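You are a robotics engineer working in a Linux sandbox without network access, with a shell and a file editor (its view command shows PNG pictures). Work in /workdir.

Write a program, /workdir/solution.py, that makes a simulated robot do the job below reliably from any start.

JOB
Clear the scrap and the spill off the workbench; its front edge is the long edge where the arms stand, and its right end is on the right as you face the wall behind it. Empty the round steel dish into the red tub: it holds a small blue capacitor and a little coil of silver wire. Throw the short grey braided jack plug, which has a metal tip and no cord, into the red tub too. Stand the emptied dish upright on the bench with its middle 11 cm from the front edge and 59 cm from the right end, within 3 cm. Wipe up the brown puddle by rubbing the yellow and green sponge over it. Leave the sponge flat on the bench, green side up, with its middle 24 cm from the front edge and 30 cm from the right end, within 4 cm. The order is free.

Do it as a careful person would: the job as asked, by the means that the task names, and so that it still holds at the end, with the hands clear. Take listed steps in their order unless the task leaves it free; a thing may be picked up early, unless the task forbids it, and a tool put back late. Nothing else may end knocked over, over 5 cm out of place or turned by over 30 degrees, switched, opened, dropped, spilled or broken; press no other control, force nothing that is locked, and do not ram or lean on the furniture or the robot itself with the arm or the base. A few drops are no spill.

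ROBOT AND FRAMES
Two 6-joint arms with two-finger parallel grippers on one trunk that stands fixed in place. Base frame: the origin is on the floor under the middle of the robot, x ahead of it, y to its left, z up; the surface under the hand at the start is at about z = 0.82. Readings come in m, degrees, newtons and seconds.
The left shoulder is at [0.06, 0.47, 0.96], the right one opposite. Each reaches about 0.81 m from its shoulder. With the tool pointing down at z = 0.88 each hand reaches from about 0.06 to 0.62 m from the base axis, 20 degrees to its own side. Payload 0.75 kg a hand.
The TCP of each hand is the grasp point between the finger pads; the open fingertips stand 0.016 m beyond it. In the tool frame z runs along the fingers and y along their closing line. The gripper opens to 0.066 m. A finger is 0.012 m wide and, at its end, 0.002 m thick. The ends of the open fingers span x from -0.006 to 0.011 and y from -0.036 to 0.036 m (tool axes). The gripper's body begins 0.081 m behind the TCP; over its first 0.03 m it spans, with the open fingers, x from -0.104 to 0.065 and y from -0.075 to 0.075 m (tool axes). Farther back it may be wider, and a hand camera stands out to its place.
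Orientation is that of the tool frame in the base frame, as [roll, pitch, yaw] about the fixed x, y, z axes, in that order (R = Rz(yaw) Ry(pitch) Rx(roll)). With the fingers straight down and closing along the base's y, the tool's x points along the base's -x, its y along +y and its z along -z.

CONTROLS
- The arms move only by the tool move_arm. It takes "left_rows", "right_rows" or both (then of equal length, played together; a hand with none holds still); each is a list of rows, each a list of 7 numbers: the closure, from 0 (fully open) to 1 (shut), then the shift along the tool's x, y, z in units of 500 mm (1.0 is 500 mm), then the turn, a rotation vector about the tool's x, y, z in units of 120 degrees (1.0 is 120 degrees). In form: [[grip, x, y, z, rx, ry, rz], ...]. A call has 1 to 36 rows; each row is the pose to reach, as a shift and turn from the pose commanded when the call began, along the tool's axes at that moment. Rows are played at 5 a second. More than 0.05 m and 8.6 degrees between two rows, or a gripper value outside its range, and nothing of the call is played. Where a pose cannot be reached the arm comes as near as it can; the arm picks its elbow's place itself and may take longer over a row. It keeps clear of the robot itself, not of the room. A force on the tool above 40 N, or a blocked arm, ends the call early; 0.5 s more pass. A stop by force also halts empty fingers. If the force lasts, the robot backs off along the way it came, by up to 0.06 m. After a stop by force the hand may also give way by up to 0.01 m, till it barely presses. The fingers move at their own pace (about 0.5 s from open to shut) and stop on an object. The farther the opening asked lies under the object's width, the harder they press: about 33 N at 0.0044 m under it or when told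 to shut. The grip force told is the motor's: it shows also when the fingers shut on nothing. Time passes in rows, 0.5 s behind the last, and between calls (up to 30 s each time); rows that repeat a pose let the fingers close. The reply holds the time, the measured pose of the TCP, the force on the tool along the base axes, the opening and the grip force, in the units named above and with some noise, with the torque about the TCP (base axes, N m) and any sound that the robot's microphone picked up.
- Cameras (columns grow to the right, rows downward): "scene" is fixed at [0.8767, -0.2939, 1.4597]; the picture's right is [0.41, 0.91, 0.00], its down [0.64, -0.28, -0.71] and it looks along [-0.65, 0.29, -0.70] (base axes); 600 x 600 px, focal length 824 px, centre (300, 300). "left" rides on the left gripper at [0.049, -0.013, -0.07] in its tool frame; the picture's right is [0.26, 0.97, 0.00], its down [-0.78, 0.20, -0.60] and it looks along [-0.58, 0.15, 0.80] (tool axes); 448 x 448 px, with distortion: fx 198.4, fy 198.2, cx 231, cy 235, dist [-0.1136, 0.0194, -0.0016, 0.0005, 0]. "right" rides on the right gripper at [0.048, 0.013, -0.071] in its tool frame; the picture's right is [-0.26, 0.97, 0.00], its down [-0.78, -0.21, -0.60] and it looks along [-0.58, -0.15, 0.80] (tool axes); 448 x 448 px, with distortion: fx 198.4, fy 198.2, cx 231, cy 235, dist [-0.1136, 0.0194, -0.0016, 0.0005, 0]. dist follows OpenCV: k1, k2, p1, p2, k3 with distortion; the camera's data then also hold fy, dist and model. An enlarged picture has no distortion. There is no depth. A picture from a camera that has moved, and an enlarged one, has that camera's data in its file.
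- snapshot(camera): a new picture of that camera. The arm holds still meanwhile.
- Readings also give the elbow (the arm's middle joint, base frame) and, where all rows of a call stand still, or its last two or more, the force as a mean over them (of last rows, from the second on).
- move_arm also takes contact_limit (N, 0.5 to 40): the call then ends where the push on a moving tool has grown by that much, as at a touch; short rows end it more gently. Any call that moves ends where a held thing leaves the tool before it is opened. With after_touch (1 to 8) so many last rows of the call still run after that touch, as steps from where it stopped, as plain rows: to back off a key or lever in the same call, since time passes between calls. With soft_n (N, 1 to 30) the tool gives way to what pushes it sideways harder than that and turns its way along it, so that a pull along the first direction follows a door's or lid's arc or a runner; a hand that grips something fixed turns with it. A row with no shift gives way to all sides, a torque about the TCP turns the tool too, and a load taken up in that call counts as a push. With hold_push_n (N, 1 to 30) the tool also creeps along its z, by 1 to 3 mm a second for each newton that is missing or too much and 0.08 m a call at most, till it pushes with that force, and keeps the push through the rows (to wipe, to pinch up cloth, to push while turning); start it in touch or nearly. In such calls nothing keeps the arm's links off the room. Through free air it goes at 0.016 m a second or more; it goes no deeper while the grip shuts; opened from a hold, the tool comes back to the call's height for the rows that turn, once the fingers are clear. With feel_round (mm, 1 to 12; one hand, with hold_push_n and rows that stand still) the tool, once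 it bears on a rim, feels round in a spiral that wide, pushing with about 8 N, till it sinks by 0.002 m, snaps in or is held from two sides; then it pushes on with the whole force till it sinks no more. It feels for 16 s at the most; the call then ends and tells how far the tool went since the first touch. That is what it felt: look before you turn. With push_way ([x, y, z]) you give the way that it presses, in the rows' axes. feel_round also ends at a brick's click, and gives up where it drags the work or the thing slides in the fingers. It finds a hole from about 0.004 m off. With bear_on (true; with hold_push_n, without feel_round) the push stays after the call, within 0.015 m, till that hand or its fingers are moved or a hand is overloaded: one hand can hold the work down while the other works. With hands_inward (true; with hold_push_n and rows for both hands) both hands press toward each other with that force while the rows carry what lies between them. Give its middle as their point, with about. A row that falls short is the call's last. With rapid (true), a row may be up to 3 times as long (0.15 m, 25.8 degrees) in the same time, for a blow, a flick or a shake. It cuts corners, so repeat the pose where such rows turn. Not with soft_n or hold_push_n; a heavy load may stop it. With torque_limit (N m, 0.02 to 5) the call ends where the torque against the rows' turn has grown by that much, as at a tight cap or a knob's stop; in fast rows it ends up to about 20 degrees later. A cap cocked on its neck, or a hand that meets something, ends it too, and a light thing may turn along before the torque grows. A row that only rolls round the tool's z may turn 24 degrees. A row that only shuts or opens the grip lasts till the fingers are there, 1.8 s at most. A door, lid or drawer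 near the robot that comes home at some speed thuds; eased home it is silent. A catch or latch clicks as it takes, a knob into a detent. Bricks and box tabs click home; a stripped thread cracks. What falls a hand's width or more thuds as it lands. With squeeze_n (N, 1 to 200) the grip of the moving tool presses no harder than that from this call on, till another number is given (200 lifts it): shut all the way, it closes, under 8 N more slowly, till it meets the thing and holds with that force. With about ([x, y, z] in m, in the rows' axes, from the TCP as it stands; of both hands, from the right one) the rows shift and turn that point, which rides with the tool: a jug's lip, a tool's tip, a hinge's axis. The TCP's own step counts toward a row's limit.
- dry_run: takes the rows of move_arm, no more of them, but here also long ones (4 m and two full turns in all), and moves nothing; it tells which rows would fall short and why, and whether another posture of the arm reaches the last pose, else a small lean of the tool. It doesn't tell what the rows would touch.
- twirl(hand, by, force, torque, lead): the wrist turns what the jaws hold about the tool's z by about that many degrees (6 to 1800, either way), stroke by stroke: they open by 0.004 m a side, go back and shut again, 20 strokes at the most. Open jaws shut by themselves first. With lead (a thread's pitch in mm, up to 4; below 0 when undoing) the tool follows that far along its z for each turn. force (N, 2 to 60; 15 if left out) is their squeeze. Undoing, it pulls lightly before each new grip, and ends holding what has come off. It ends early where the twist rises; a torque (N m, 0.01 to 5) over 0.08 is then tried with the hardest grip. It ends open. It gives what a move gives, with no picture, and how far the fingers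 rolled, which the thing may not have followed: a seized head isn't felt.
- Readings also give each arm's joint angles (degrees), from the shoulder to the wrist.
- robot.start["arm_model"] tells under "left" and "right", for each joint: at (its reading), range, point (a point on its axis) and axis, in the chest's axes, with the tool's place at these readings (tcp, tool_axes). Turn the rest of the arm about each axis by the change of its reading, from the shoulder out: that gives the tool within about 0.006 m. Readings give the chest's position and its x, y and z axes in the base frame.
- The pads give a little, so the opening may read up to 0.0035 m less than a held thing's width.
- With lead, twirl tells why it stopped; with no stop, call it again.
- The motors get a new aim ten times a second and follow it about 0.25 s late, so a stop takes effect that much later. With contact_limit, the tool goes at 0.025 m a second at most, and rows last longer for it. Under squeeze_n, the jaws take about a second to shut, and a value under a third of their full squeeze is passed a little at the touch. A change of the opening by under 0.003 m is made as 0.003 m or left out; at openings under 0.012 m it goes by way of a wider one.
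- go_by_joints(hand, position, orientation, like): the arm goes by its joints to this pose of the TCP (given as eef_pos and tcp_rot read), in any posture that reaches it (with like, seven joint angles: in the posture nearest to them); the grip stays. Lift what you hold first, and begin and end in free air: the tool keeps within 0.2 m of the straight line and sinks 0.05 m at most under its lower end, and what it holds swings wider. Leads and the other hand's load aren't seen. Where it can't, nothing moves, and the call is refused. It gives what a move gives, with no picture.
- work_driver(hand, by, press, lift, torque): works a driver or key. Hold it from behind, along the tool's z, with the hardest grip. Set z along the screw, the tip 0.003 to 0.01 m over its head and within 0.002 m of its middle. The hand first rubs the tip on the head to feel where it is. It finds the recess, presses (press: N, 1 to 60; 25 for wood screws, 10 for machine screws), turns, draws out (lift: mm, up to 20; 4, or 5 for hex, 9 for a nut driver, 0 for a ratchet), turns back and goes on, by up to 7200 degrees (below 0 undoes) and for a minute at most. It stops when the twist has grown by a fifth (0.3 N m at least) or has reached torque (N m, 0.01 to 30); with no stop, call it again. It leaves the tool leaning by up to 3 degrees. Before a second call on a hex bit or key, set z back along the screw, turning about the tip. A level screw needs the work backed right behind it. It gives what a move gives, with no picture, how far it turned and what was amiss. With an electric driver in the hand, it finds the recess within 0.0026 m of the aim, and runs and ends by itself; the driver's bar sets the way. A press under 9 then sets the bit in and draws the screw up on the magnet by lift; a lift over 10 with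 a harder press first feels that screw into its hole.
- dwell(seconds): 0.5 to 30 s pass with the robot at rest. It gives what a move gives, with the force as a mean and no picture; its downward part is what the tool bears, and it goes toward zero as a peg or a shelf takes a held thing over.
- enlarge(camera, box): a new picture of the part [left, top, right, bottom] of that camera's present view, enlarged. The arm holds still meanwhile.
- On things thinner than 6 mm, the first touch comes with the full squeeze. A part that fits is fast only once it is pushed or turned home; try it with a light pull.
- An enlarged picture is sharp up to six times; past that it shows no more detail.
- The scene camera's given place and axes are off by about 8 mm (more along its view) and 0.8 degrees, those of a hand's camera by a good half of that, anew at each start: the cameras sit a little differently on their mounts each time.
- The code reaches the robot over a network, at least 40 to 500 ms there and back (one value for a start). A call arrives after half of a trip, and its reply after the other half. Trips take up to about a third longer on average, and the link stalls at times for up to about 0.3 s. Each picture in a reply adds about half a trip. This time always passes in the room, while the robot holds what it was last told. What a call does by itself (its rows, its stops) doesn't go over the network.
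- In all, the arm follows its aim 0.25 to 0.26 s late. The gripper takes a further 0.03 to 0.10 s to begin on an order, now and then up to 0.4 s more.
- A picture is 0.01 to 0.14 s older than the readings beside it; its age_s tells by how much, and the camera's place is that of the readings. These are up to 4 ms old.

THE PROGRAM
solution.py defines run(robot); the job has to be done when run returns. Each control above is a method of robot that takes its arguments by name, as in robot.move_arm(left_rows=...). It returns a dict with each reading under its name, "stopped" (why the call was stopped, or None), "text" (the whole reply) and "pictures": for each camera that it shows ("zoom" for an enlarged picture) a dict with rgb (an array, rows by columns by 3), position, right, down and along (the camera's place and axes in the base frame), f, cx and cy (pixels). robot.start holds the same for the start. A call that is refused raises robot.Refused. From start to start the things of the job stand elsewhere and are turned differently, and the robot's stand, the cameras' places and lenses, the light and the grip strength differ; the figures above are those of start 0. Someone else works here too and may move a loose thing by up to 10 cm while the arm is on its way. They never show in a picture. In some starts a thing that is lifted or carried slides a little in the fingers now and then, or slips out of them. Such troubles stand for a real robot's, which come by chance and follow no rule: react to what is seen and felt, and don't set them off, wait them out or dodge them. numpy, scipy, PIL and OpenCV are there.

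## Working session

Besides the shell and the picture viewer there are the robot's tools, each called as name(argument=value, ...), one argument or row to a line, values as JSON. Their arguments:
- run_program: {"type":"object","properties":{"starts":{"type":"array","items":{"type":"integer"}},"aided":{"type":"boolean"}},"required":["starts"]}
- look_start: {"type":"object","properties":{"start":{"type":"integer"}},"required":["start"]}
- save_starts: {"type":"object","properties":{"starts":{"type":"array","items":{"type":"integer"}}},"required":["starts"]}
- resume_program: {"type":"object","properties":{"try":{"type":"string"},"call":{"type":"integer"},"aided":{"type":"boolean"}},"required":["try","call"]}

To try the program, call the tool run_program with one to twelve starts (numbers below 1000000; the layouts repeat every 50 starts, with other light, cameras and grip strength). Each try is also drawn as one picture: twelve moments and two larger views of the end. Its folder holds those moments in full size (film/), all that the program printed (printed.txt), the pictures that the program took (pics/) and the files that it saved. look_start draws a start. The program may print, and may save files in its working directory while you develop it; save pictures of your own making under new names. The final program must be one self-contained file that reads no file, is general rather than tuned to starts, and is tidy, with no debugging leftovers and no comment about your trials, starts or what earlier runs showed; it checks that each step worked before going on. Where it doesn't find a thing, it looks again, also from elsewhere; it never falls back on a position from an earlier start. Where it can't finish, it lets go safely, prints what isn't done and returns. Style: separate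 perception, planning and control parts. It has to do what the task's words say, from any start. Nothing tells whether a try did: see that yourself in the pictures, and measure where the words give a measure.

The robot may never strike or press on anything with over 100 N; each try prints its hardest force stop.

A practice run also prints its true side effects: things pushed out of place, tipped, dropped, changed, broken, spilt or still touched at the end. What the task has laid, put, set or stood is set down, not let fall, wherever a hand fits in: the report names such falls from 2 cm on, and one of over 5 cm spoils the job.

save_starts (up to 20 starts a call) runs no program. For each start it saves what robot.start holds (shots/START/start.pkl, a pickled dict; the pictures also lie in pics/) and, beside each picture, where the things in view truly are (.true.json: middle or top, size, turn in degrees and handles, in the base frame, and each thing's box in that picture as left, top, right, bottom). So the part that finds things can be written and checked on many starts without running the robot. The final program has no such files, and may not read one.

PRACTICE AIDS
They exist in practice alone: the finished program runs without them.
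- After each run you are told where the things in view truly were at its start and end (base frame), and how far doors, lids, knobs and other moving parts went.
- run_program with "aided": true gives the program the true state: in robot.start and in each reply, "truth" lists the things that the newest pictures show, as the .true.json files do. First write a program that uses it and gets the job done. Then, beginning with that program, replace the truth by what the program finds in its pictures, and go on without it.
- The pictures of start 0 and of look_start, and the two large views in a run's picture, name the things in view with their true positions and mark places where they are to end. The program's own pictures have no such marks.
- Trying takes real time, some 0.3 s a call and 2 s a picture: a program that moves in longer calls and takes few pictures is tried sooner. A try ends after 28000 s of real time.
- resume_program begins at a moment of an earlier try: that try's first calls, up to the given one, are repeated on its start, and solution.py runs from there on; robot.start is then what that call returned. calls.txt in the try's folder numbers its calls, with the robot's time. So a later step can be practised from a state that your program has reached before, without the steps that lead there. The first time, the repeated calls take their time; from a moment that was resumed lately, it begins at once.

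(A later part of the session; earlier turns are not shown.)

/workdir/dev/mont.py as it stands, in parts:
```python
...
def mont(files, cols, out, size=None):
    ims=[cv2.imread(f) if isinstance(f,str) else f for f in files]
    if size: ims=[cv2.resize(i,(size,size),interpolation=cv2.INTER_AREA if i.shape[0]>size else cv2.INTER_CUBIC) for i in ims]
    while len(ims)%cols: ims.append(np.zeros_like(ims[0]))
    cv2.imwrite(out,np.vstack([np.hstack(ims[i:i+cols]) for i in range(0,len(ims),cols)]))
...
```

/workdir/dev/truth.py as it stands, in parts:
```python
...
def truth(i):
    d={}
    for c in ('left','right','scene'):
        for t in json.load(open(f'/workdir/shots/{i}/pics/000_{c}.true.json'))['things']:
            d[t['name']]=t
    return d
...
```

run_program(
  starts=[1,3,4],
  aided=true,
)

```text
start 1: the program ran to its end; ended at 87 s after 68 calls; force stops 0; side effects: sponge was laid on the spill, not wiped over it; picture: runs/005_start1/film.png
truly, at the start (base frame, m): blue capacitor middle [0.497, -0.074, 0.83], turned -90.0 degrees; red battery recycling tub middle [0.475, 0.138, 0.847], turned -165.0 degrees; tinned wire coil middle [0.465, -0.08, 0.827], turned -90.0 degrees; braided jack plug middle [0.418, 0.22, 0.824], turned 21.0 degrees; steel dish middle [0.48, -0.08, 0.834], turned -90.0 degrees; workbench front strip top [0.365, 0.4, 0.82], turned -90.0 degrees; sponge middle [0.316, -0.168, 0.836]; microfibre cloth middle [0.368, -0.332, 0.823], its own corners [[0.275, -0.234, 0.823], [0.269, -0.42, 0.823], [0.455, -0.427, 0.823], [0.461, -0.241, 0.823]], 100% lying open; bench cleaner bottle trigger middle [0.55, -0.389, 1.0], turned to -0.0 degrees (shut 0.0, open 20.0); green filter board middle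 [0.6, -0.03, 0.826], turned -82.0 degrees; bench cleaner bottle middle [0.55, -0.42, 0.932], turned -90.0 degrees; flux pen's cap middle [0.642, -0.181, 0.826], turned 0.0 degrees; flux pen middle [0.642, -0.133, 0.826], turned 0.0 degrees; flux brush middle [0.581, -0.32, 0.828], turned -10.0 degrees; soldering iron middle [0.736, -0.2, 0.9], turned 0.0 degrees
truly, at the end (base frame, m): blue capacitor middle [0.497, -0.074, 0.83], turned -90.0 degrees; red battery recycling tub middle [0.475, 0.138, 0.847], turned -165.0 degrees; tinned wire coil middle [0.465, -0.08, 0.827], turned -90.0 degrees; braided jack plug middle [0.418, 0.22, 0.824], turned 21.0 degrees; steel dish middle [0.48, -0.08, 0.834], turned -90.0 degrees; sponge middle [0.316, -0.168, 0.836]; green filter board middle [0.6, -0.03, 0.826], turned -82.0 degrees; small hex driver middle [0.693, 0.128, 0.826], turned -154.0 degrees; open radio middle [0.61, 0.456, 0.845], turned -90.0 degrees; flux pen middle [0.642, -0.133, 0.826], turned 0.0 degrees; back cover middle [0.61, 0.284, 0.824], turned -89.0 degrees; battery pack middle [0.605, 0.293, 0.829], turned -89.0 degrees; precision screwdriver middle [0.685, 0.184, 0.825], turned -131.0 degrees; microfibre cloth middle [0.368, -0.332, 0.823], its own corners [[0.275, -0.234, 0.823], [0.269, -0.42, 0.823], [0.455, -0.427, 0.823], [0.461, -0.241, 0.823]], 100% lying open; flux pen's cap middle [0.642, -0.181, 0.826], turned 0.0 degrees; silicone work mat middle [0.668, 0.392, 0.822], turned -87.0 degrees
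truly, parts that move: bench cleaner bottle trigger turns from 0 (shut) to 20 (open) degrees: -0 at the start, -0 to -0 on the way, -0 at the end
15] err mm [-0.4  4.3 36.7] deg [-0.1 -0.   0. ] F [3.7, -4.5, 3.0] w 0.0059 0.1 stopped in row 2 (left hand): the force on the tool changed by as much as was asked; the commanded pose now lies on the row's line, as far along as the tool got
left 41.7 to [0.33 0.1  0.95] err mm [  0.1   1.6 -13.6] deg [1.5 1.1 0.1] F [3.7, -5.0, -6.8] w 0.0659 0.1 None
left 45.4 to [0.3  0.45 1.05] err mm [-2.3  1.7 -0.8] deg [-2.4 -0.3 -0.2] F [4.1, -1.7, -4.1] w 0.0659 0.0 None
right 46.7 to [ 0.3   -0.158  1.08 ] err mm [  1.4   1.  -10.8] deg [-1.3  0.9  0.1] F [1.3, 0.0, -7.4] w 0.0659 0.1 None
right 49.8 to [ 0.32 -0.45  1.08] err mm [ 2.3 -0.8  1.4] deg [ 1.8 -0.4 -0.1] F [14.2, 2.7, 6.7] w 0.0659 0.1 None
right 53.0 to [ 0.36 -0.25  1.  ] err mm [-8.3 -4.6  3.2] deg [-0.2 -0.3  0.2] F [-11.5, -9.5, -3.9] w 0.0659 0.1 None
right 55.6 to [ 0.44 -0.1   0.93] err mm [4.  1.7 0.2] deg [-0.2 -0.4 -0. ] F [-19.7, -20.1, -5.5] w 0.0659 0.1 None
right 58.1 to [ 0.44 -0.1   0.93] err mm [ 1.9  2.  -3.8] deg [-0.1  0.2 -0.4] F [2.9, 3.6, 0.8] w 0.0659 0.1 None
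right 61.1 to [ 0.44 -0.1   0.93] err mm [-0.9  0.1 -6.5] deg [-0.6  0.9 -0. ] F [17.3, 16.3, 4.1] w 0.0659 0.1 None
right 66.2 to [ 0.44 -0.1   0.93] err mm [ 0.3 -1.6 -7.9] deg [-0.5  0.4  0.1] F [19.8, 18.0, 1.1] w 0.0659 0.0 None
right 69.9 to [ 0.44 -0.1   0.93] err mm [-0.2 -1.1 -0.7] deg [-0.1  0.2 -0.5] F [6.8, 6.3, -5.2] w 0.0659 0.1 None
right 71.8 to [ 0.44 -0.1   0.93] err mm [0.9 0.6 3.5] deg [ 0.1 -0.2  0.7] F [18.0, 15.3, 0.0] w 0.0659 0.0 None
right 73.7 to [ 0.44 -0.1   0.93] err mm [-0.1  0.3  1.8] deg [ 0.1 -0.2 -0.2] F [12.8, 13.0, -1.9] w 0.0659 0.0 None
right 76.2 to [ 0.44 -0.1   0.93] err mm [-2.   0.8 13.6] deg [ 1.2 -1.1 -0.1] F [-19.8, -17.6, -6.7] w 0.0659 0.0 None
right 78.9 to [0.33 0.05 0.93] err mm [ 1.5 -4.3 -1.9] deg [-0.3  0.2 -0.1] F [-11.4, -23.2, -2.9] w 0.0329 0.1 None
right 80.6 to [0.33 0.05 0.85] err mm [3.5 5.2 6.7] deg [ 0.6 -0.7  0.5] F [2.4, 5.0, 6.3] w 0.0329 0.1 None
right 83.0 to [0.3335 0.0552 0.8567] err mm [-0.8 -0.2 -2.5] deg [-0.1  0.2 -0.5] F [-3.4, -8.4, 2.4] w 0.0059 0.1 None
right 84.8 to [0.33  0.05  0.815] err mm [ 2.6  3.4 38.2] deg [-0.6 -0.  -0. ] F [-8.6, -18.7, -3.3] w 0.0059 0.0 stopped in row 3 (right hand): the force on the tool changed by as much as was asked; the commanded pose now lies on the row's line, as far along as the tool got
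right 86.9 to [0.33 0.05 0.95] err mm [ -1.5  -1.6 -17.9] deg [-2.1  1.4 -0.2] F [-1.0, -3.7, -10.0] w 0.0659 0.2 None

start 3: the program ran to its end; ended at 98 s after 68 calls; force stops 0; side effects: sponge was laid on the spill, not wiped over it; picture: runs/005_start3/film.png
truly, at the start (base frame, m): blue capacitor middle [0.497, -0.124, 0.83], turned -90.0 degrees; red battery recycling tub middle [0.487, 0.05, 0.847], turned -165.0 degrees; tinned wire coil middle [0.465, -0.13, 0.827], turned -90.0 degrees; braided jack plug middle [0.474, 0.151, 0.824], turned 19.0 degrees; steel dish middle [0.48, -0.13, 0.834], turned -90.0 degrees; workbench front strip top [0.365, 0.35, 0.82], turned -90.0 degrees; sponge middle [0.299, -0.21, 0.836]; microfibre cloth middle [0.368, -0.382, 0.823], its own corners [[0.275, -0.284, 0.823], [0.269, -0.47, 0.823], [0.455, -0.477, 0.823], [0.461, -0.291, 0.823]], 100% lying open; bench cleaner bottle trigger middle [0.55, -0.439, 1.0], turned to -0.0 degrees (shut 0.0, open 20.0); green filter board middle [0.6, -0.08, 0.826], turned -82.0 degrees; battery pack middle [0.605, 0.243, 0.829], turned -89.0 degrees; back cover middle [0.61, 0.234, 0.824], turned -89.0 degrees; bench cleaner bottle middle [0.55, -0.47, 0.932], turned -90.0 degrees
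truly, at the end (base frame, m): blue capacitor middle [0.497, -0.124, 0.83], turned -90.0 degrees; red battery recycling tub middle [0.487, 0.05, 0.847], turned -165.0 degrees; tinned wire coil middle [0.465, -0.13, 0.827], turned -90.0 degrees; braided jack plug middle [0.474, 0.151, 0.824], turned 19.0 degrees; steel dish middle [0.48, -0.13, 0.834], turned -90.0 degrees; sponge middle [0.299, -0.21, 0.836]; green filter board middle [0.6, -0.08, 0.826], turned -82.0 degrees; flux pen middle [0.642, -0.183, 0.826], turned 0.0 degrees; open radio middle [0.61, 0.406, 0.845], turned -90.0 degrees; precision screwdriver middle [0.685, 0.134, 0.825], turned -131.0 degrees; back cover middle [0.61, 0.234, 0.824], turned -89.0 degrees; battery pack middle [0.605, 0.243, 0.829], turned -89.0 degrees; microfibre cloth middle [0.368, -0.382, 0.823], its own corners [[0.275, -0.284, 0.823], [0.269, -0.47, 0.823], [0.455, -0.477, 0.823], [0.461, -0.291, 0.823]], 100% lying open; flux pen's cap middle [0.642, -0.231, 0.826], turned 0.0 degrees; solder reel middle [0.728, -0.167, 0.834], turned -90.0 degrees; silicone work mat middle [0.668, 0.342, 0.822], turned -87.0 degrees
truly, parts that move: bench cleaner bottle trigger turns from 0 (shut) to 20 (open) degrees: -0 at the start, -0 to -0 on the way, -0 at the end
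 to [0.33  0.05  0.815] err mm [ 0.9  1.3 41.8] deg [-0.3 -0.2 -0.1] F [4.1, -6.2, 1.6] w 0.0061 0.1 stopped in row 3 (left hand): the force on the tool changed by as much as was asked; the commanded pose now lies on the row's line, as far along as the tool got
left 46.7 to [0.33 0.05 0.95] err mm [ -1.9   2.1 -15.3] deg [1.9 1.2 0.1] F [-1.7, 3.5, -8.5] w 0.0659 0.0 None
left 50.6 to [0.3  0.45 1.05] err mm [-0.2  2.6 -1.7] deg [-2.5 -0.3 -0. ] F [5.3, -0.5, -3.8] w 0.0659 0.1 None
right 52.4 to [ 0.3    -0.2054  1.08  ] err mm [ 0.   3.4 -2.7] deg [-0.5  0.3  0.1] F [9.0, 11.2, 7.8] w 0.0659 0.0 None
right 55.4 to [ 0.32 -0.45  1.08] err mm [ 1.5 -1.4 -2.2] deg [0.9 0.3 0.1] F [12.4, 3.1, 4.9] w 0.0659 0.1 None
right 58.7 to [ 0.36 -0.3   1.  ] err mm [-1.9 -7.   1.1] deg [-0.1 -0.2 -0.3] F [-11.5, -6.6, -4.1] w 0.0659 0.1 None
right 61.7 to [ 0.44 -0.15  0.93] err mm [0.4 2.1 2.2] deg [-0.1 -0.3  0.1] F [-17.3, -14.8, -4.0] w 0.0659 0.1 None
right 64.7 to [ 0.44 -0.15  0.93] err mm [0.7 3.1 1.3] deg [ 0.2 -0.2 -0.1] F [-6.9, -4.6, 1.0] w 0.0659 0.0 None
right 67.9 to [ 0.44 -0.15  0.93] err mm [ 0.4  0.1 -3.9] deg [-0.2  0.2  0.1] F [8.1, 8.0, 4.3] w 0.0659 0.0 None
right 73.4 to [ 0.44 -0.15  0.93] err mm [ 0.3 -0.5 -3.8] deg [-0.4  0.3  0.4] F [8.1, 6.0, 2.0] w 0.0659 0.0 None
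right 77.4 to [ 0.44 -0.15  0.93] err mm [-0.2 -0.2 -3. ] deg [-0.2  0.4 -0.5] F [11.8, 9.4, 1.7] w 0.0659 0.1 None
right 79.7 to [ 0.44 -0.15  0.93] err mm [ 0.1 -0.4 -3.7] deg [-0.5  0.4  0.1] F [14.7, 12.7, -0.1] w 0.0659 0.0 None
right 81.9 to [ 0.44 -0.15  0.93] err mm [0.6 0.3 1.4] deg [ 0.1 -0.2  0. ] F [14.3, 9.8, -1.8] w 0.0659 0.0 None
right 84.7 to [ 0.44 -0.15  0.93] err mm [-1.3 -1.  12. ] deg [ 0.8 -1.   0.1] F [-16.5, -14.1, -4.1] w 0.0659 0.0 None
right 87.8 to [0.33 0.   0.93] err mm [ 2.5 -0.   0.5] deg [-0.2 -0.2  0. ] F [-9.8, -18.7, -2.4] w 0.033 0.1 None
right 89.5 to [0.33 0.   0.85] err mm [0.6 2.2 4. ] deg [ 0.6 -0.3 -0.1] F [4.0, 3.6, 5.8] w 0.033 0.2 None
right 92.1 to [0.3306 0.0022 0.854 ] err mm [-0.5 -0.1 -0.9] deg [0. 0. 0.] F [2.5, 3.3, 4.3] w 0.0061 0.2 None
right 95.3 to [0.33  0.    0.815] err mm [-0.8  0.4 24.1] deg [-0.6  0.3 -0. ] F [-7.1, -13.9, -2.1] w 0.0061 0.0 stopped in row 8 (right hand): the force on the tool changed by as much as was asked; the commanded pose now lies on the row's line, as far along as the tool got
right 97.8 to [0.33 0.   0.95] err mm [ -0.3  -1.8 -16.4] deg [-2.   0.9  0. ] F [-1.5, -3.5, -9.1] w 0.0659 0.1 None

start 4: the program ran to its end; ended at 100 s after 68 calls; force stops 0; side effects: sponge was laid on the spill, not wiped over it; picture: runs/005_start4/film.png
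truly, at the start (base frame, m): blue capacitor middle [0.547, -0.074, 0.83], turned -90.0 degrees; red battery recycling tub middle [0.518, 0.202, 0.847], turned 96.0 degrees; tinned wire coil middle [0.515, -0.08, 0.827], turned -90.0 degrees; braided jack plug middle [0.4, 0.204, 0.824], turned 108.0 degrees; steel dish middle [0.53, -0.08, 0.834], turned -90.0 degrees; workbench front strip top [0.415, 0.4, 0.82], turned -90.0 degrees; sponge middle [0.443, -0.181, 0.836]; bench cleaner bottle middle [0.6, -0.42, 0.932], turned -90.0 degrees
truly, at the end (base frame, m): blue capacitor middle [0.547, -0.074, 0.83], turned -90.0 degrees; red battery recycling tub middle [0.518, 0.202, 0.847], turned 96.0 degrees; tinned wire coil middle [0.515, -0.08, 0.827], turned -90.0 degrees; braided jack plug middle [0.4, 0.204, 0.824], turned 108.0 degrees; steel dish middle [0.53, -0.08, 0.834], turned -90.0 degrees; sponge middle [0.443, -0.181, 0.836]; green filter board middle [0.65, -0.03, 0.826], turned -82.0 degrees; small hex driver middle [0.743, 0.128, 0.826], turned -154.0 degrees; back cover middle [0.66, 0.284, 0.824], turned -89.0 degrees; battery pack middle [0.656, 0.292, 0.829], turned -89.0 degrees; precision screwdriver middle [0.735, 0.184, 0.825], turned -131.0 degrees; flux pen middle [0.692, -0.134, 0.826], turned 0.0 degrees; microfibre cloth middle [0.418, -0.332, 0.823], its own corners [[0.325, -0.235, 0.823], [0.319, -0.42, 0.823], [0.505, -0.427, 0.823], [0.511, -0.241, 0.823]], 100% lying open; flux pen's cap middle [0.692, -0.181, 0.826], turned 0.0 degrees; open radio middle [0.66, 0.456, 0.845], turned -90.0 degrees
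truly, parts that move: bench cleaner bottle trigger turns from 0 (shut) to 20 (open) degrees: -0 at the start, -0 to -0 on the way, -0 at the end
err mm [-0.1  0.1 29.5] deg [-0.1 -0.2 -0. ] F [-3.1, 5.1, -1.1] w 0.0059 0.0 stopped in row 3 (left hand): the force on the tool changed by as much as was asked; the commanded pose now lies on the row's line, as far along as the tool got
left 48.1 to [0.38 0.1  0.95] err mm [ -1.2   1.5 -14.1] deg [1.4 1.2 0.1] F [-0.3, 0.1, -9.0] w 0.0661 0.1 None
left 51.9 to [0.3  0.45 1.05] err mm [2.2 3.3 2.3] deg [-2.  -1.   0.1] F [12.3, -1.9, 3.7] w 0.0661 0.1 None
right 53.5 to [ 0.3    -0.7263  1.08  ] err mm [ 2.9  0.1 -8.9] deg [ 1.1  1.  -0.2] F [0.2, 0.6, -8.6] w 0.0661 0.1 None
right 56.7 to [ 0.32 -0.45  1.08] err mm [-3.9  0.7  2.2] deg [-1.6 -0.7  0.2] F [1.5, -1.3, -1.9] w 0.0661 0.2 None
right 60.4 to [ 0.41 -0.25  1.  ] err mm [-0.1 -3.8 -1.5] deg [-0.9 -0.3 -0. ] F [-12.8, -8.1, -4.0] w 0.0661 0.1 None
right 63.5 to [ 0.49 -0.1   0.93] err mm [1.9 0.4 0. ] deg [-0.3  0.1 -0.1] F [-23.9, -20.7, -6.0] w 0.0661 0.1 None
right 66.3 to [ 0.49 -0.1   0.93] err mm [-1.   2.3 -8.4] deg [-0.4  0.6 -0.1] F [2.2, 1.1, -1.1] w 0.0661 0.0 None
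right 69.5 to [ 0.49 -0.1   0.93] err mm [ -1.9   0.6 -11.1] deg [-0.5  1.   0.2] F [5.6, 5.0, -4.7] w 0.0661 0.0 None
right 75.0 to [ 0.49 -0.1   0.93] err mm [-0.  -2.2 -1. ] deg [-0.2  0.1  0.1] F [18.7, 14.2, 0.4] w 0.0661 0.0 None
right 79.0 to [ 0.49 -0.1   0.93] err mm [ 1.2 -0.2  8.3] deg [ 0.4 -0.5 -0.7] F [-0.2, 0.0, -2.4] w 0.0661 0.0 None
right 81.3 to [ 0.49 -0.1   0.93] err mm [ 0.1  0.9 -4.6] deg [-0.   0.5  0.4] F [17.7, 14.8, 0.0] w 0.0661 0.1 None
right 83.5 to [ 0.49 -0.1   0.93] err mm [-0.3  0.2  1.5] deg [ 0.  -0.3  0.4] F [16.2, 11.4, -1.8] w 0.0661 0.0 None
right 86.4 to [ 0.49 -0.1   0.93] err mm [-1.1  1.5 15.8] deg [ 1.  -1.5 -0. ] F [-24.2, -19.6, -7.0] w 0.0661 0.1 None
right 89.4 to [0.38 0.05 0.93] err mm [ 1.8 -2.8 -0.3] deg [-0.4 -0.1  0.1] F [-6.9, -12.0, 0.6] w 0.0329 0.1 None
right 91.2 to [0.38 0.05 0.85] err mm [-0.   3.4  4.4] deg [ 0.5 -0.2 -0.1] F [3.1, 4.1, 5.6] w 0.0329 0.0 None
right 93.7 to [0.38   0.0534 0.8544] err mm [-0.8 -0.4 -3.3] deg [-0.1  0.1 -0. ] F [4.0, 7.2, 3.5] w 0.0059 0.1 None
right 97.4 to [0.38  0.05  0.815] err mm [-2.2  1.5 22.6] deg [-0.1  0.3  0.1] F [-8.5, -14.6, -2.3] w 0.0059 0.0 stopped in row 9 (right hand): the force on the tool changed by as much as was asked; the commanded pose now lies on the row's line, as far along as the tool got
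right 99.8 to [0.38 0.05 0.95] err mm [  0.4   0.  -12.4] deg [-1.7  0.7 -0.5] F [-4.1, -7.1, -8.5] w 0.0661 0.2 None
```

```bash
cd /workdir
cat > dev/reg.py <<'E'
import copy
import cv2
import numpy as np
from scipy.optimize import least_squares
from scipy.spatial.transform import Rotation
BENCH_Z=0.82
def blur(a,s): return cv2.GaussianBlur(a,(0,0),s)
def disc(r): return cv2.getStructuringElement(cv2.MORPH_ELLIPSE,(2*r+1,2*r+1))
class Grid:
    def __init__(s,low,high,step=0.001):
        s.step=step; s.low=np.round(np.asarray(low,float)/step)*step
        s.shape=tuple(np.maximum(np.round((np.asarray(high)-s.low)/step).astype(int),2))
    def points(s,z):
        X,Y=np.meshgrid(*(s.low[k]+s.step*np.arange(s.shape[k]) for k in (0,1)),indexing='ij')
        return np.stack([X,Y,np.full_like(X,z)],-1)
    def place(s,cell): return s.low+np.asarray(cell)*s.step
    def cell(s,xy): return (np.asarray(xy)[...,:2]-s.low)/s.step
class View:
    def __init__(s,p):
        s.rgb=p['rgb']; s.t=np.array(p['position'],float)
        s.R=Rotation.from_matrix(np.array([p['right'],p['down'],p['along']],float).T).as_matrix()
        s.K=np.array([[p['f'],0,p['cx']-.5],[0,p.get('fy',p['f']),p['cy']-.5],[0,0,1.]])
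        s.dist=np.array(p.get('dist',np.zeros(5)),float)
    def at(s,t,R):
        o=copy.copy(s); o.t=t; o.R=R; return o
    def nudged(s,d): return s.at(s.t+d[:3],Rotation.from_rotvec(d[3:]).as_matrix()@s.R)
    def project(s,P):
        q=(np.asarray(P)-s.t)@s.R; z=np.maximum(q[...,2],1e-4); x=q[...,0]/z; y=q[...,1]/z
        k1,k2,p1,p2,k3=s.dist; r=x*x+y*y; g=1+r*(k1+r*(k2+r*k3))
        u=x*g+2*p1*x*y+p2*(r+2*x*x); v=y*g+p1*(r+2*y*y)+2*p2*x*y
        return np.stack([u*s.K[0,0]+s.K[0,2],v*s.K[1,1]+s.K[1,2]],-1)
    def rays(s,uv):
        n=cv2.undistortPointsIter(np.asarray(uv,float).reshape(-1,1,2),s.K,s.dist,None,None,(cv2.TERM_CRITERIA_COUNT,30,0)).reshape(-1,2)
        return np.c_[n,np.ones(len(n))]@s.R.T
    def on_plane(s,uv,z=BENCH_Z):
        d=s.rays(uv); return s.t+d*((z-s.t[2])/np.minimum(d[:,2],-1e-3))[:,None]
    def plan(s,grid,z=BENCH_Z,image=None):
        image=s.rgb if image is None else image
        uv=np.clip(s.project(grid.points(z)),-1e4,1e4).astype(np.float32)
        h,w=image.shape[:2]
        seen=(uv[...,0]>1)&(uv[...,0]<w-2)&(uv[...,1]>1)&(uv[...,1]<h-2)
        return cv2.remap(image,uv[...,0],uv[...,1],cv2.INTER_LINEAR,borderMode=cv2.BORDER_REPLICATE),seen
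    def pixel_size(s,P):
        d=np.asarray(P)-s.t; r=np.linalg.norm(d,axis=-1); c=np.maximum(d@s.R[:,2]/r,0.05)
        return r/s.K[0,0]*c/np.sqrt(np.maximum(-d[...,2]/r,0.01))
def grain(view,grid):
    rgb,seen=view.plan(grid)
    f=rgb.astype(np.float32)+8
    g=np.log(f.mean(-1))
    s=blur(f,1.5); sat=(s.max(-1)-s.min(-1))/s.max(-1)
    fine=blur(g,1.0)-blur(g,4.0)
    steep=np.abs(blur(g,2.0)-blur(g,5.0))>0.06
    bad=~seen|(sat>0.28)|(s.mean(-1)<52)|steep
    ok=cv2.dilate(bad.astype(np.uint8),disc(3))==0
    ok&=view.pixel_size(grid.points(BENCH_Z))<0.0028
    w=ok.astype(np.float32)
    fine=(blur(g,1.0)-blur(g*w,4.0)/(blur(w,4.0)+1e-4))*w
    rms=np.sqrt(blur(fine*fine,10)/(blur(w,10)+1e-4))
    ok&=rms>0.004
    return np.clip(fine/(rms+1e-4),-2.5,2.5)*ok,ok
class BenchMap:
    def __init__(s):
        s.grid=Grid((0.1,-0.75),(0.85,0.65)); s.grain=np.zeros(s.grid.shape,np.float32); s.known=np.zeros(s.grid.shape,bool)
    def add(s,view):
        g,ok=grain(view,s.grid); new=ok&~s.known; s.grain[new]=g[new]; s.known|=new
    def matches(s,view,search,half=16,count=70):
        span=min(0.42,2.2*(view.t[2]-BENCH_Z))
        m=0.001*(search+half+1)
        top=s.grid.place(s.grid.shape)
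        grid=Grid(np.maximum(view.t[:2]-span,s.grid.low+m),np.minimum(view.t[:2]+span,top-m))
        g,ok=grain(view,grid); o=np.round(s.grid.cell(grid.low)).astype(int)
        k=(2*half+1,)*2
        cover=cv2.blur(ok.astype(np.float32),k,borderType=cv2.BORDER_CONSTANT)
        known=cv2.blur(s.known[o[0]:o[0]+g.shape[0],o[1]:o[1]+g.shape[1]].astype(np.float32),k)
        good=(cover>0.7)&(known>0.5); good[:half]=good[-half-1:]=False; good[:,:half]=good[:,-half-1:]=False
        stride=max(8,int(np.sqrt(good.sum()/count)))
        cells=np.argwhere(good[::stride,::stride])*stride
        a,b=[],[]
        for r,c in cells:
            R,C,n=r+o[0],c+o[1],half+search
            sc=cv2.matchTemplate(s.grain[R-n:R+n+1,C-n:C+n+1],g[r-half:r+half+1,c-half:c+half+1],cv2.TM_CCORR)/k[0]**2
            i,j=np.unravel_index(sc.argmax(),sc.shape)
            if sc[i,j]<0.28 or not(0<i<2*search and 0<j<2*search): continue
            di=(sc[i-1,j]-sc[i+1,j])/(2*(sc[i-1,j]-2*sc[i,j]+sc[i+1,j]))
            dj=(sc[i,j-1]-sc[i,j+1])/(2*(sc[i,j-1]-2*sc[i,j]+sc[i,j+1]))
            a.append(grid.place((r,c))); b.append(grid.place((r+i+di-search,c+j+dj-search)))
        return np.array(a).reshape(-1,2),np.array(b).reshape(-1,2)
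    def locate(s,view):
        prior=view
        lift=lambda a: np.c_[a,np.full(len(a),BENCH_Z)]
        for search,tol in ((55,0.003),(10,0.0015),(4,0.001)):
            a,b=s.matches(view,search)
            if len(a)<8: return None
            _,inl=cv2.findHomography(a,b,cv2.RANSAC,tol,maxIters=3000)
            if inl is None or inl.sum()<8: return None
            inl=inl.ravel()>0
            uv=view.project(lift(a[inl])); P=lift(b[inl])
            def res(d): return np.r_[(prior.nudged(d).project(P)-uv).ravel()/0.5,d[:3]/0.015,d[3:]/0.08]
            fit=least_squares(res,np.zeros(6),x_scale=[.01]*3+[.05]*3,loss='soft_l1')
            view=prior.nudged(fit.x)
        view.ties=(P,uv); view.cov=np.linalg.inv(fit.jac.T@fit.jac); view.rms=np.sqrt(np.mean(fit.fun[:-6]**2))*0.5
        return view
E
cat > dev/an1.py <<'E'
import sys,pickle,time; sys.path.insert(0,'/workdir/dev')
from reg import *
for st in sys.argv[1:]:
    L=pickle.load(open(f'/workdir/runs/005_start{st}/log.pkl','rb'))
    M=BenchMap(); M.add(View([x for x in L if x[0]=='clear'][0][2]['pictures']['scene'])); M.add(View(L[0][2]['pictures']['scene']))
    cv2.imwrite(f'/workdir/dev/map{st}.png',np.clip(128+M.grain*50,0,255)*M.known)
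    print('start',st)
    for tag,r,p in L:
        for h in('left','right'):
            if h not in p['pictures']: continue
            v=View(p['pictures'][h]); t=time.time(); w=M.locate(v)
            if w is None: print(tag,h,'FAIL'); continue
            tcp=np.array(r[h+'_eef_pos']); Rt=Rotation.from_euler('xyz',r[h+'_tcp_rot'],degrees=True).as_matrix()
            dR=w.R@v.R.T; tcp2=w.t+dR@(tcp-v.t)
            print('%-12s %s n%3d rms%.2f %.1fs'%(tag,h[0],len(w.ties[0]),w.rms,time.time()-t),'dtcp',np.round((tcp2-tcp)*1000,1),'rot',np.round(Rotation.from_matrix(dR).as_rotvec(degrees=True),1),'z',tcp[2])
E
python3 dev/an1.py 1 4
```

```text
start 1[ WARN:0@3.410] global loadsave.cpp:1063 imwrite_ Unsupported depth image for selected encoder is fallbacked to CV_8U.
Traceback (most recent call last):
  File "/workdir/dev/an1.py", line 13, in <module>
    tcp=np.array(r[h+'_eef_pos']); Rt=Rotation.from_euler('xyz',r[h+'_tcp_rot'],degrees=True).as_matrix()
                 ~^^^^^^^^^^^^^^
TypeError: 'NoneType' object is not subscriptable
```

```bash
cd /workdir; sed -i 's/    for tag,r,p in L:/    for tag,r,p in L:\n        r=r or p/' dev/an1.py; python3 dev/an1.py 1 4 2>&1 | grep -v WARN
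```

```text
start 1
start        l n 68 rms0.38 1.8s dtcp [-11.3 -21.3   2.4] rot [-0.9 -1.9 -1.3] z 1.1054
start        r n 60 rms0.64 1.3s dtcp [-6.7 -4.2  2.1] rot [ 1.   0.2 -4.7] z 1.0611
high         l n 66 rms0.28 1.4s dtcp [ -8.9 -16.8   4.1] rot [ 0.2 -1.7 -1.7] z 0.9953
pose 0 0     l n 72 rms0.40 1.2s dtcp [ -9.8 -18.1   1.4] rot [-0.6 -2.1 -2. ] z 0.9292
pose -40 0   l n 69 rms0.57 1.2s dtcp [-10.8 -16.6   1.3] rot [-0.6 -1.5 -2.1] z 0.9202
pose -90 0   l n 58 rms0.33 1.3s dtcp [-11.4 -14.    1.9] rot [-0.  -1.6 -2. ] z 0.9198
pose 40 0    l n 71 rms0.44 1.2s dtcp [ -7.2 -18.    0.8] rot [-0.4 -2.1 -1.8] z 0.919
pose 90 0    l n 72 rms0.30 1.2s dtcp [ -4.6 -14.6   1.2] rot [-0.9 -2.  -1.9] z 0.9178
pose -40 0   l n 67 rms0.55 1.2s dtcp [-10.9 -16.3   1.4] rot [-0.6 -1.5 -2.1] z 0.9184
pose -40 20  l n 72 rms0.45 0.8s dtcp [-13.  -17.    3.6] rot [-0.  -1.8 -2.4] z 0.9133
pose -40 40  l n 72 rms0.37 0.7s dtcp [-18.2 -18.3   4.3] rot [ 0.3 -1.6 -2.8] z 0.9219
pose -40 0   l n 67 rms0.58 1.1s dtcp [-11.  -16.3   1.7] rot [-0.5 -1.6 -2. ] z 0.9293
half         l n 68 rms0.66 0.6s dtcp [-11.5 -17.5   0.1] rot [-0.6 -1.5 -2.1] z 0.8507
narrow       l n 73 rms0.32 0.7s dtcp [-11.8 -17.7   0.2] rot [-0.6 -1.7 -2.3] z 0.851
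touch        l n 78 rms0.26 0.9s dtcp [-11.8 -17.6   0.2] rot [-0.6 -1.8 -2.2] z 0.8439
up           l n 72 rms0.31 0.9s dtcp [-11.8 -17.7   0.1] rot [-0.6 -1.7 -2.2] z 0.8512
touch3       l n 73 rms0.32 0.9s dtcp [-11.8 -17.8   0.1] rot [-0.6 -1.7 -2.2] z 0.8517
end          r n 33 rms0.57 1.2s dtcp [-5.5 -5.7 -0.2] rot [ 0.6 -1.3 -4.8] z 1.0814
end2         r n 58 rms0.95 1.2s dtcp [-3.8 -4.1  2.2] rot [ 1.1  0.2 -4.9] z 1.0032
pose 0 0     r n 64 rms0.70 1.1s dtcp [-5.  -3.   1.1] rot [ 1.3  0.2 -4.5] z 0.9302
pose 40 0    r n 75 rms0.64 1.7s dtcp [-8.2 -4.7  0.8] rot [ 1.6 -0.2 -4.5] z 0.9262
pose 90 0    r n 70 rms0.90 1.4s dtcp [-9.4 -8.1  1. ] rot [ 1.4  0.1 -4.3] z 0.9235
pose -40 0   r n 60 rms0.48 1.7s dtcp [-1.5 -4.9  2.1] rot [ 1.7  0.5 -4.5] z 0.9221
pose 40 0    r n 68 rms0.62 2.0s dtcp [-8.3 -4.8  0.7] rot [ 1.5 -0.2 -4.5] z 0.9293
pose 40 20   r n 66 rms0.64 1.0s dtcp [-7.8 -5.   1.1] rot [ 2.9  0.8 -4.3] z 0.9335
pose 40 40   r n 69 rms0.45 0.8s dtcp [-6.8 -5.7  1.6] rot [ 4.2  1.7 -3.4] z 0.9318
pose 40 0    r n 67 rms0.61 1.9s dtcp [-8.4 -5.2  0.5] rot [ 1.7 -0.  -4.4] z 0.9436
half         r n 73 rms0.53 0.7s dtcp [-13.   -5.9   3.4] rot [ 2.1  1.3 -4.4] z 0.8567
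narrow       r n 67 rms0.61 0.6s dtcp [-13.   -5.8   3.1] rot [ 2.1  1.4 -4.4] z 0.8542
touch        r n 78 rms0.53 0.7s dtcp [-13.   -5.8   2.9] rot [ 2.2  1.3 -4.4] z 0.8532
start 4
start        l n 55 rms0.12 1.3s dtcp [-17.1  -1.3  -3.8] rot [-1.  -0.4 -2.9] z 1.1069
start right FAIL
high         l n 66 rms0.11 1.3s dtcp [-13.4  -1.3  -2.6] rot [-0.6 -0.8 -2.8] z 0.9926
pose 0 0     l n 74 rms0.16 1.3s dtcp [-15.2  -1.3  -2.5] rot [-0.8 -0.7 -2.8] z 0.9311
pose -40 0   l n 71 rms0.23 1.1s dtcp [-16.    1.6  -2.5] rot [-0.7 -0.9 -2.8] z 0.9207
pose -90 0   l n 69 rms0.13 1.1s dtcp [-14.6   4.5  -2.4] rot [-0.9 -1.2 -2.8] z 0.92
pose 40 0    l n 68 rms0.16 1.1s dtcp [-12.5  -2.6  -2.4] rot [-1.  -0.4 -2.7] z 0.9182
pose 90 0    l n 71 rms0.11 1.1s dtcp [-9.3 -1.5 -2.2] rot [-1.5 -0.4 -2.8] z 0.9181
pose -40 0   l n 67 rms0.22 1.0s dtcp [-16.1   1.4  -2.3] rot [-0.8 -0.9 -2.8] z 0.9184
pose -40 20  l n 71 rms0.21 1.0s dtcp [-16.3   1.6  -1.7] rot [-0.1 -1.4 -2.6] z 0.9122
pose -40 40  l n 76 rms0.18 0.7s dtcp [-17.7   0.9  -1.1] rot [ 0.3 -1.6 -2.3] z 0.9206
pose -40 0   l n 65 rms0.20 1.2s dtcp [-15.9   1.6  -2.4] rot [-0.7 -1.  -2.8] z 0.9318
half         l n 70 rms0.24 0.7s dtcp [-16.7   1.5  -2.2] rot [-0.8 -0.8 -2.7] z 0.8516
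narrow       l n 66 rms0.13 0.6s dtcp [-17.    1.5  -2.3] rot [-0.8 -0.9 -2.8] z 0.8516
touch        l n 75 rms0.14 0.6s dtcp [-17.2   1.2  -1.9] rot [-0.8 -0.9 -2.8] z 0.8375
up           l n 69 rms0.11 0.6s dtcp [-16.9   1.4  -2.2] rot [-0.8 -0.9 -2.8] z 0.8437
touch3       l n 64 rms0.12 0.6s dtcp [-16.9   1.4  -2.2] rot [-0.8 -0.8 -2.8] z 0.8445
end          r n 16 rms0.22 1.1s dtcp [-17.5  -0.3  -6.9] rot [-4.  -3.4 -1.2] z 1.0822
end2         r n 59 rms0.43 1.6s dtcp [-13.5   7.6  -4.9] rot [-2.9 -4.2 -0.5] z 0.9985
pose 0 0     r n 79 rms0.28 1.7s dtcp [-14.9   8.4  -5.1] rot [-2.1 -4.4 -1.5] z 0.93
pose 40 0    r n 71 rms0.25 1.5s dtcp [-11.7   8.2  -5.1] rot [-1.9 -4.5 -1.4] z 0.9216
pose 90 0    r n 68 rms0.33 1.2s dtcp [-8.8 10.8 -5. ] rot [-1.8 -4.4 -1.3] z 0.9189
pose -40 0   r n 71 rms0.23 1.3s dtcp [-16.4  10.7  -4.7] rot [-2.2 -4.  -1.4] z 0.929
pose 40 0    r n 72 rms0.22 1.8s dtcp [-11.7   8.2  -5.1] rot [-1.9 -4.5 -1.5] z 0.9383
pose 40 20   r n 70 rms0.19 1.3s dtcp [-12.3  11.4  -3.3] rot [-1.3 -4.1 -0. ] z 0.9254
pose 40 40   r n 73 rms0.17 1.0s dtcp [-16.3  17.2  -1.2] rot [-0.5 -3.5  1.2] z 0.9315
pose 40 0    r n 69 rms0.22 1.3s dtcp [-11.6   8.3  -5.1] rot [-1.8 -4.5 -1.5] z 0.9458
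half         r n 69 rms0.22 0.6s dtcp [-12.4  13.3  -2.8] rot [-0.1 -4.3 -0.2] z 0.8544
narrow       r n 77 rms0.18 0.6s dtcp [-12.5  13.3  -2.5] rot [-0.  -4.4 -0.2] z 0.8511
touch        r n 80 rms0.17 0.6s dtcp [-12.4  13.2  -2.7] rot [-0.1 -4.4 -0. ] z 0.8376
```

```bash
cd /workdir; python3 - <<'E'
import sys,pickle; sys.path.insert(0,'dev')
from reg import *; from mont import mont; from truth import *
for n in ('red battery recycling tub','steel dish','braided jack plug'):
    print(n,{tuple(truth(i)[n]['size']) for i in range(30)})
ims=[]
for st in (1,4):
    L=pickle.load(open(f'/workdir/runs/005_start{st}/log.pkl','rb'))
    for tag,r,p in L:
        if 'zoom' in tag and 'narrow' not in tag:
            h=tag.split()[-1]; r=r or p
            v=View(p['pictures']['zoom']); im=(255*(v.rgb/255.)**0.6).astype(np.uint8)[...,::-1].copy()
            tcp=np.array(r[h+'_eef_pos']); Rt=Rotation.from_euler('xyz',r[h+'_tcp_rot'],degrees=True).as_matrix(); w=r[h+'_width']/2
            print(tag,w*2,np.round(Rt.T@(v.t-tcp),4),np.round(Rotation.from_matrix(Rt.T@v.R).as_euler('ZYX',degrees=True),2),v.K[0,0],v.K[:2,2])
            for s in(-1,1):
                for x in(-0.006,0.006):
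                    u=v.project(tcp+Rt@[x,s*w,0.016]); cv2.circle(im,tuple(np.round(u).astype(int)),3,(0,0,255),-1)
            ims.append(im)
mont(ims,4,'dev/m1.png')
E
```

```text
red battery recycling tub {(0.09, 0.09, 0.055)}
steel dish {(0.08, 0.078, 0.029)}
braided jack plug {(0.044, 0.007, 0.007)}
open zoom left 0.0659 [ 0.0475 -0.0127 -0.0723] [ 75.17   0.13 -36.66] 333.9 [225.9 192. ]
open zoom right 0.0659 [ 0.0481  0.013  -0.0706] [104.78   0.13 -36.54] 333.9 [225.9 192. ]
half zoom left 0.0329 [ 0.0474 -0.0127 -0.0726] [ 75.13   0.1  -36.55] 528.2 [226.5 294.8]
half zoom right 0.0329 [ 0.0479  0.013  -0.0701] [ 1.0488e+02  6.0000e-02 -3.6660e+01] 528.2 [226.5 294.8]
open zoom left 0.0661 [ 0.0478 -0.0124 -0.0724] [ 75.11   0.   -36.77] 333.9 [225.9 192. ]
open zoom right 0.0661 [ 0.0482  0.0133 -0.0707] [104.79   0.14 -36.72] 333.9 [225.9 192. ]
half zoom left 0.0329 [ 0.0478 -0.0121 -0.0723] [ 75.16   0.11 -36.68] 528.2 [226.5 294.8]
half zoom right 0.0329 [ 0.0479  0.0131 -0.0702] [ 1.0479e+02 -3.0000e-02 -3.6770e+01] 528.2 [226.5 294.8]
```

View /workdir/dev/m1.png

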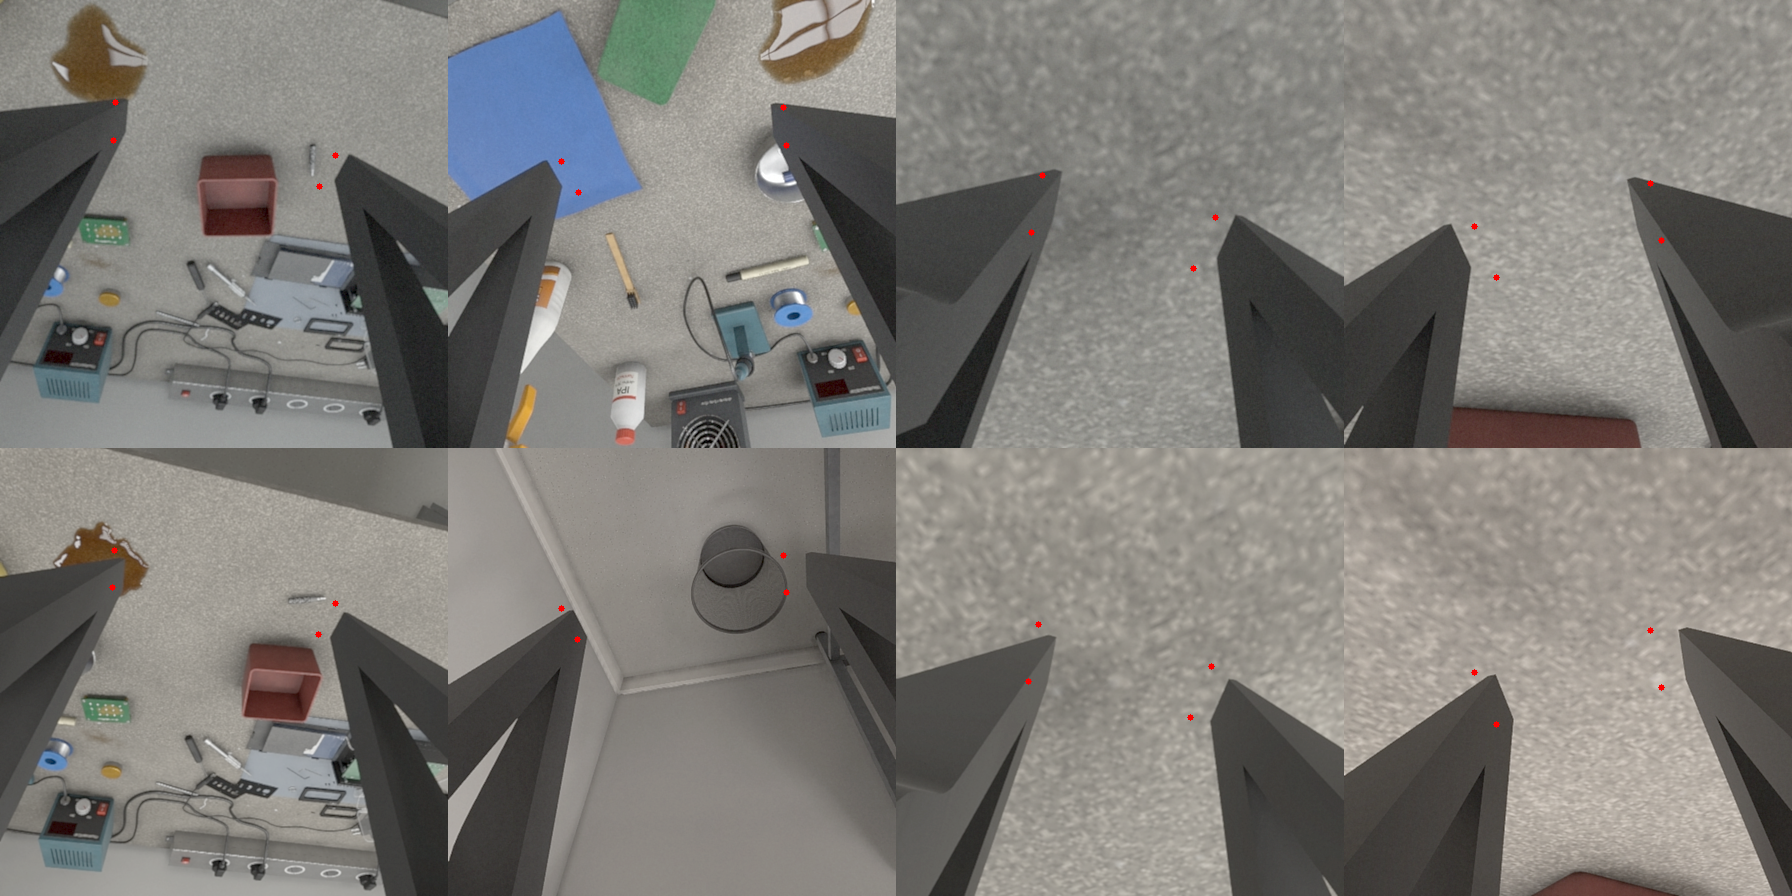

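```bash
cd /workdir; cat > dev/fing.py <<'E'
import sys,pickle; sys.path.insert(0,'/workdir/dev')
from reg import *; from mont import mont
from scipy.ndimage import map_coordinates, distance_transform_edt as edt
D=[]
for si,st in enumerate((1,3,4)):
    L=pickle.load(open(f'/workdir/runs/005_start{st}/log.pkl','rb'))
    for tag,r,p in L:
        r=r or p
        if 'zoom' in tag and 'open' not in tag: h=tag.split()[-1]; v=View(p['pictures']['zoom'])
        elif tag in('pose -40 0','half','narrow'): h=list(p['pictures'])[0]; v=View(p['pictures'][h])
        else: continue
        s0=L[0][2]; v0=View(s0['pictures'][h]); Rt=Rotation.from_euler('xyz',s0[h+'_tcp_rot'],degrees=True).as_matrix()
        v=v.at(Rt.T@(v0.t-s0[h+'_eef_pos']),Rt.T@v0.R)
        g=blur(v.rgb.astype(np.float32).max(-1),0.7)
        fl=np.percentile(g[-60:],15); bg=np.median(g[:80]); m=g<(0.5*(fl+bg))
        m=cv2.morphologyEx(m.astype(np.uint8),cv2.MORPH_OPEN,disc(1))
        cs,_=cv2.findContours(m,cv2.RETR_EXTERNAL,cv2.CHAIN_APPROX_NONE); m[:]=0; cv2.drawContours(m,[c for c in cs if len(c)>200],-1,1,-1)
        sd=np.where(m>0,-(edt(m)-.5),edt(1-m)-.5)
        D.append((si*2+(h=='right'),v,r[h+'_width']/2,blur(sd,0.7),tag))
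def model(q,w):
    b,t,s1,s3x,s3y,y0=q; a=0.006; z0=0.016; P=[]
    for s in(-1,1):
        A=np.array([-a,s*(w+y0),z0]); B=np.array([b,s*(w+y0),z0]); C=B+[0,s*t,0]
        P+=[A+np.array([-s1,0,-1])*k for k in np.linspace(0.002,0.03,8)]
        P+=[A+(B-A)*k for k in np.linspace(0.15,0.85,5)]
        P+=[C+np.array([s3x,s*s3y,-1])*k for k in np.linspace(0.002,0.016,8)]
    return np.array(P)
def res(x):
    out=[]
    for k,v,w,sd,tag in D:
        vv=v.nudged(x[6+6*k:12+6*k]); uv=vv.project(model(x[:6],w))
        ok=(uv.min(1)>2)&(uv.max(1)<445)
        out.append(map_coordinates(sd,uv[:,::-1].T,order=1,mode='nearest')*ok*198/v.K[0,0]/0.3)
    e=x[6:].reshape(-1,6)
    return np.concatenate(out+[(e[:,:3]/0.003).ravel(),(e[:,3:]/0.005).ravel(),[x[5]/0.0002]])
x=np.r_[0.006,0.002,0.15,0.15,0.5,0,np.zeros(36)]
sc=np.r_[.001,.001,.05,.05,.05,.001,np.tile([.003]*3+[.005]*3,6)]
for fs in (10,3,1):
    f=least_squares(res,x,x_scale=sc,loss='cauchy',f_scale=fs,diff_step=None); x=f.x
    print(np.round(x[:6],4),np.median(np.abs(f.fun))*0.3)
print(np.round(x[6:].reshape(-1,6)*1000,1))
ims=[]
for k,v,w,sd,tag in D[:12]:
    if 'pose' in tag and len(ims)%5: continue
    im=(255*(v.rgb/255.)**0.6).astype(np.uint8)[...,::-1].copy()
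    for u in v.nudged(x[6+6*k:12+6*k]).project(model(x[:6],w)): cv2.circle(im,tuple(np.round(u).astype(int)),1,(0,0,255),-1)
    ims.append(im)
mont(ims[:4],4,'/workdir/dev/m1.png')
E
python3 dev/fing.py
```

```text
[2.500e-03 2.000e-04 1.525e-01 2.319e-01 4.167e-01 2.000e-04] 0.5370993428647706
[4.200e-03 3.000e-04 9.830e-02 2.162e-01 4.160e-01 4.000e-04] 0.3482849356346283
[0.0041 0.0009 0.0964 0.2287 0.3879 0.0004] 0.30373459547394105
[[ -2.1  -1.   -1.1  20.8  -9.8   7.5]
 [ -3.2   2.2  -1.  -17.9  -1.5  -0.5]
 [ -1.6  -0.4   2.1  13.2  -2.9   3.2]
 [ -2.1   5.1  -0.6  -6.7  -1.2   1. ]
 [ -0.3  -1.2  -0.1  13.6   4.3  10.7]
 [ -1.6  -4.6   1.5  -0.5  -0.1   3.9]]
```

View /workdir/dev/m1.png

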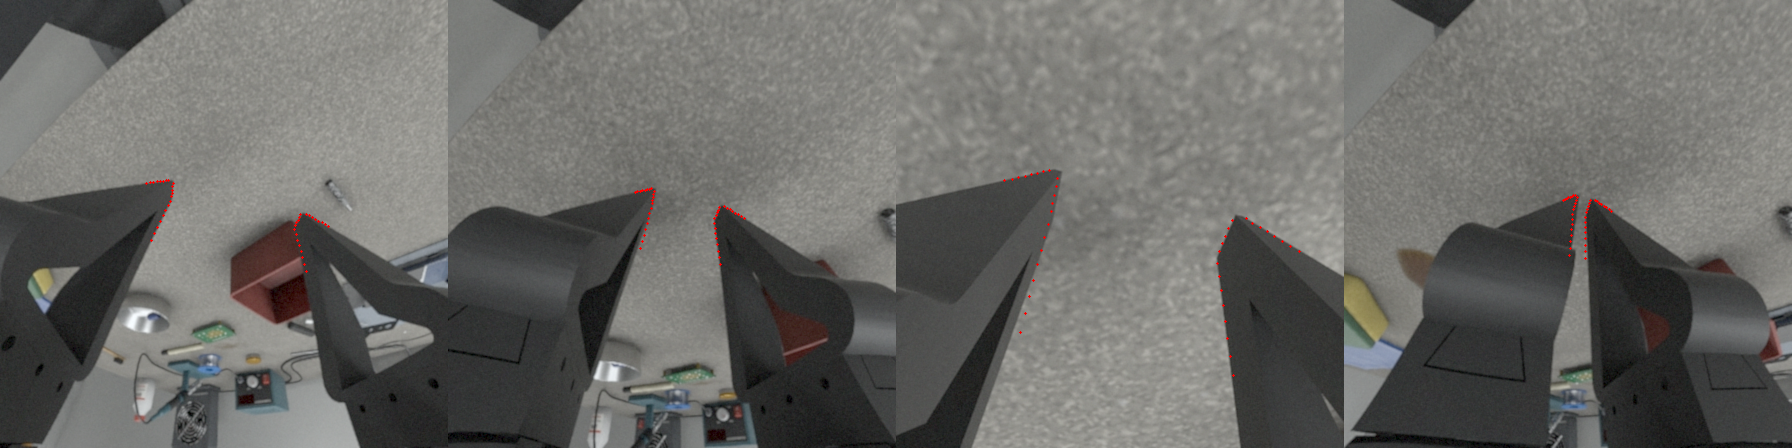

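```bash
cd /workdir; python3 - <<'E'
import re
s=open('dev/fing.py').read()
s=s.replace("b,t,s1,s3x,s3y,y0=q; a=0.006","b,t,s1,s3x,s3y,s1y=q; y0=0; a=0.006").replace("A+np.array([-s1,0,-1])","A+np.array([-s1,s*s1y,-1])").replace(",[x[5]/0.0002]]","]").replace("np.r_[.001,.001,.05,.05,.05,.001,","np.r_[.001,.001,.05,.05,.05,.05,").replace("0.15,0.15,0.5,0,","0.1,0.1,0.5,0.04,")
open('dev/fing.py','w').write(s)
E
python3 dev/fing.py
```

```text
[3.100e-03 3.000e-04 2.453e-01 1.974e-01 5.122e-01 5.430e-02] 0.4472328276966833
[0.0036 0.0016 0.3572 0.1933 0.4722 0.101 ] 0.21636696122843624
[0.0036 0.0019 0.357  0.1997 0.4559 0.1018] 0.19940304070384554
[[-3.7 -3.2  0.4  1.4 -2.8 -1. ]
 [-4.1  4.1  1.5  4.2 -4.1  4. ]
 [-2.7 -2.5  4.  -6.4 -2.7 -5. ]
 [-3.1  6.4  1.9 10.5 -2.4  2.4]
 [-1.1 -3.7  2.  -8.1  0.5 -1. ]
 [-2.3 -4.4  4.   4.3 -6.6  2.3]]
```

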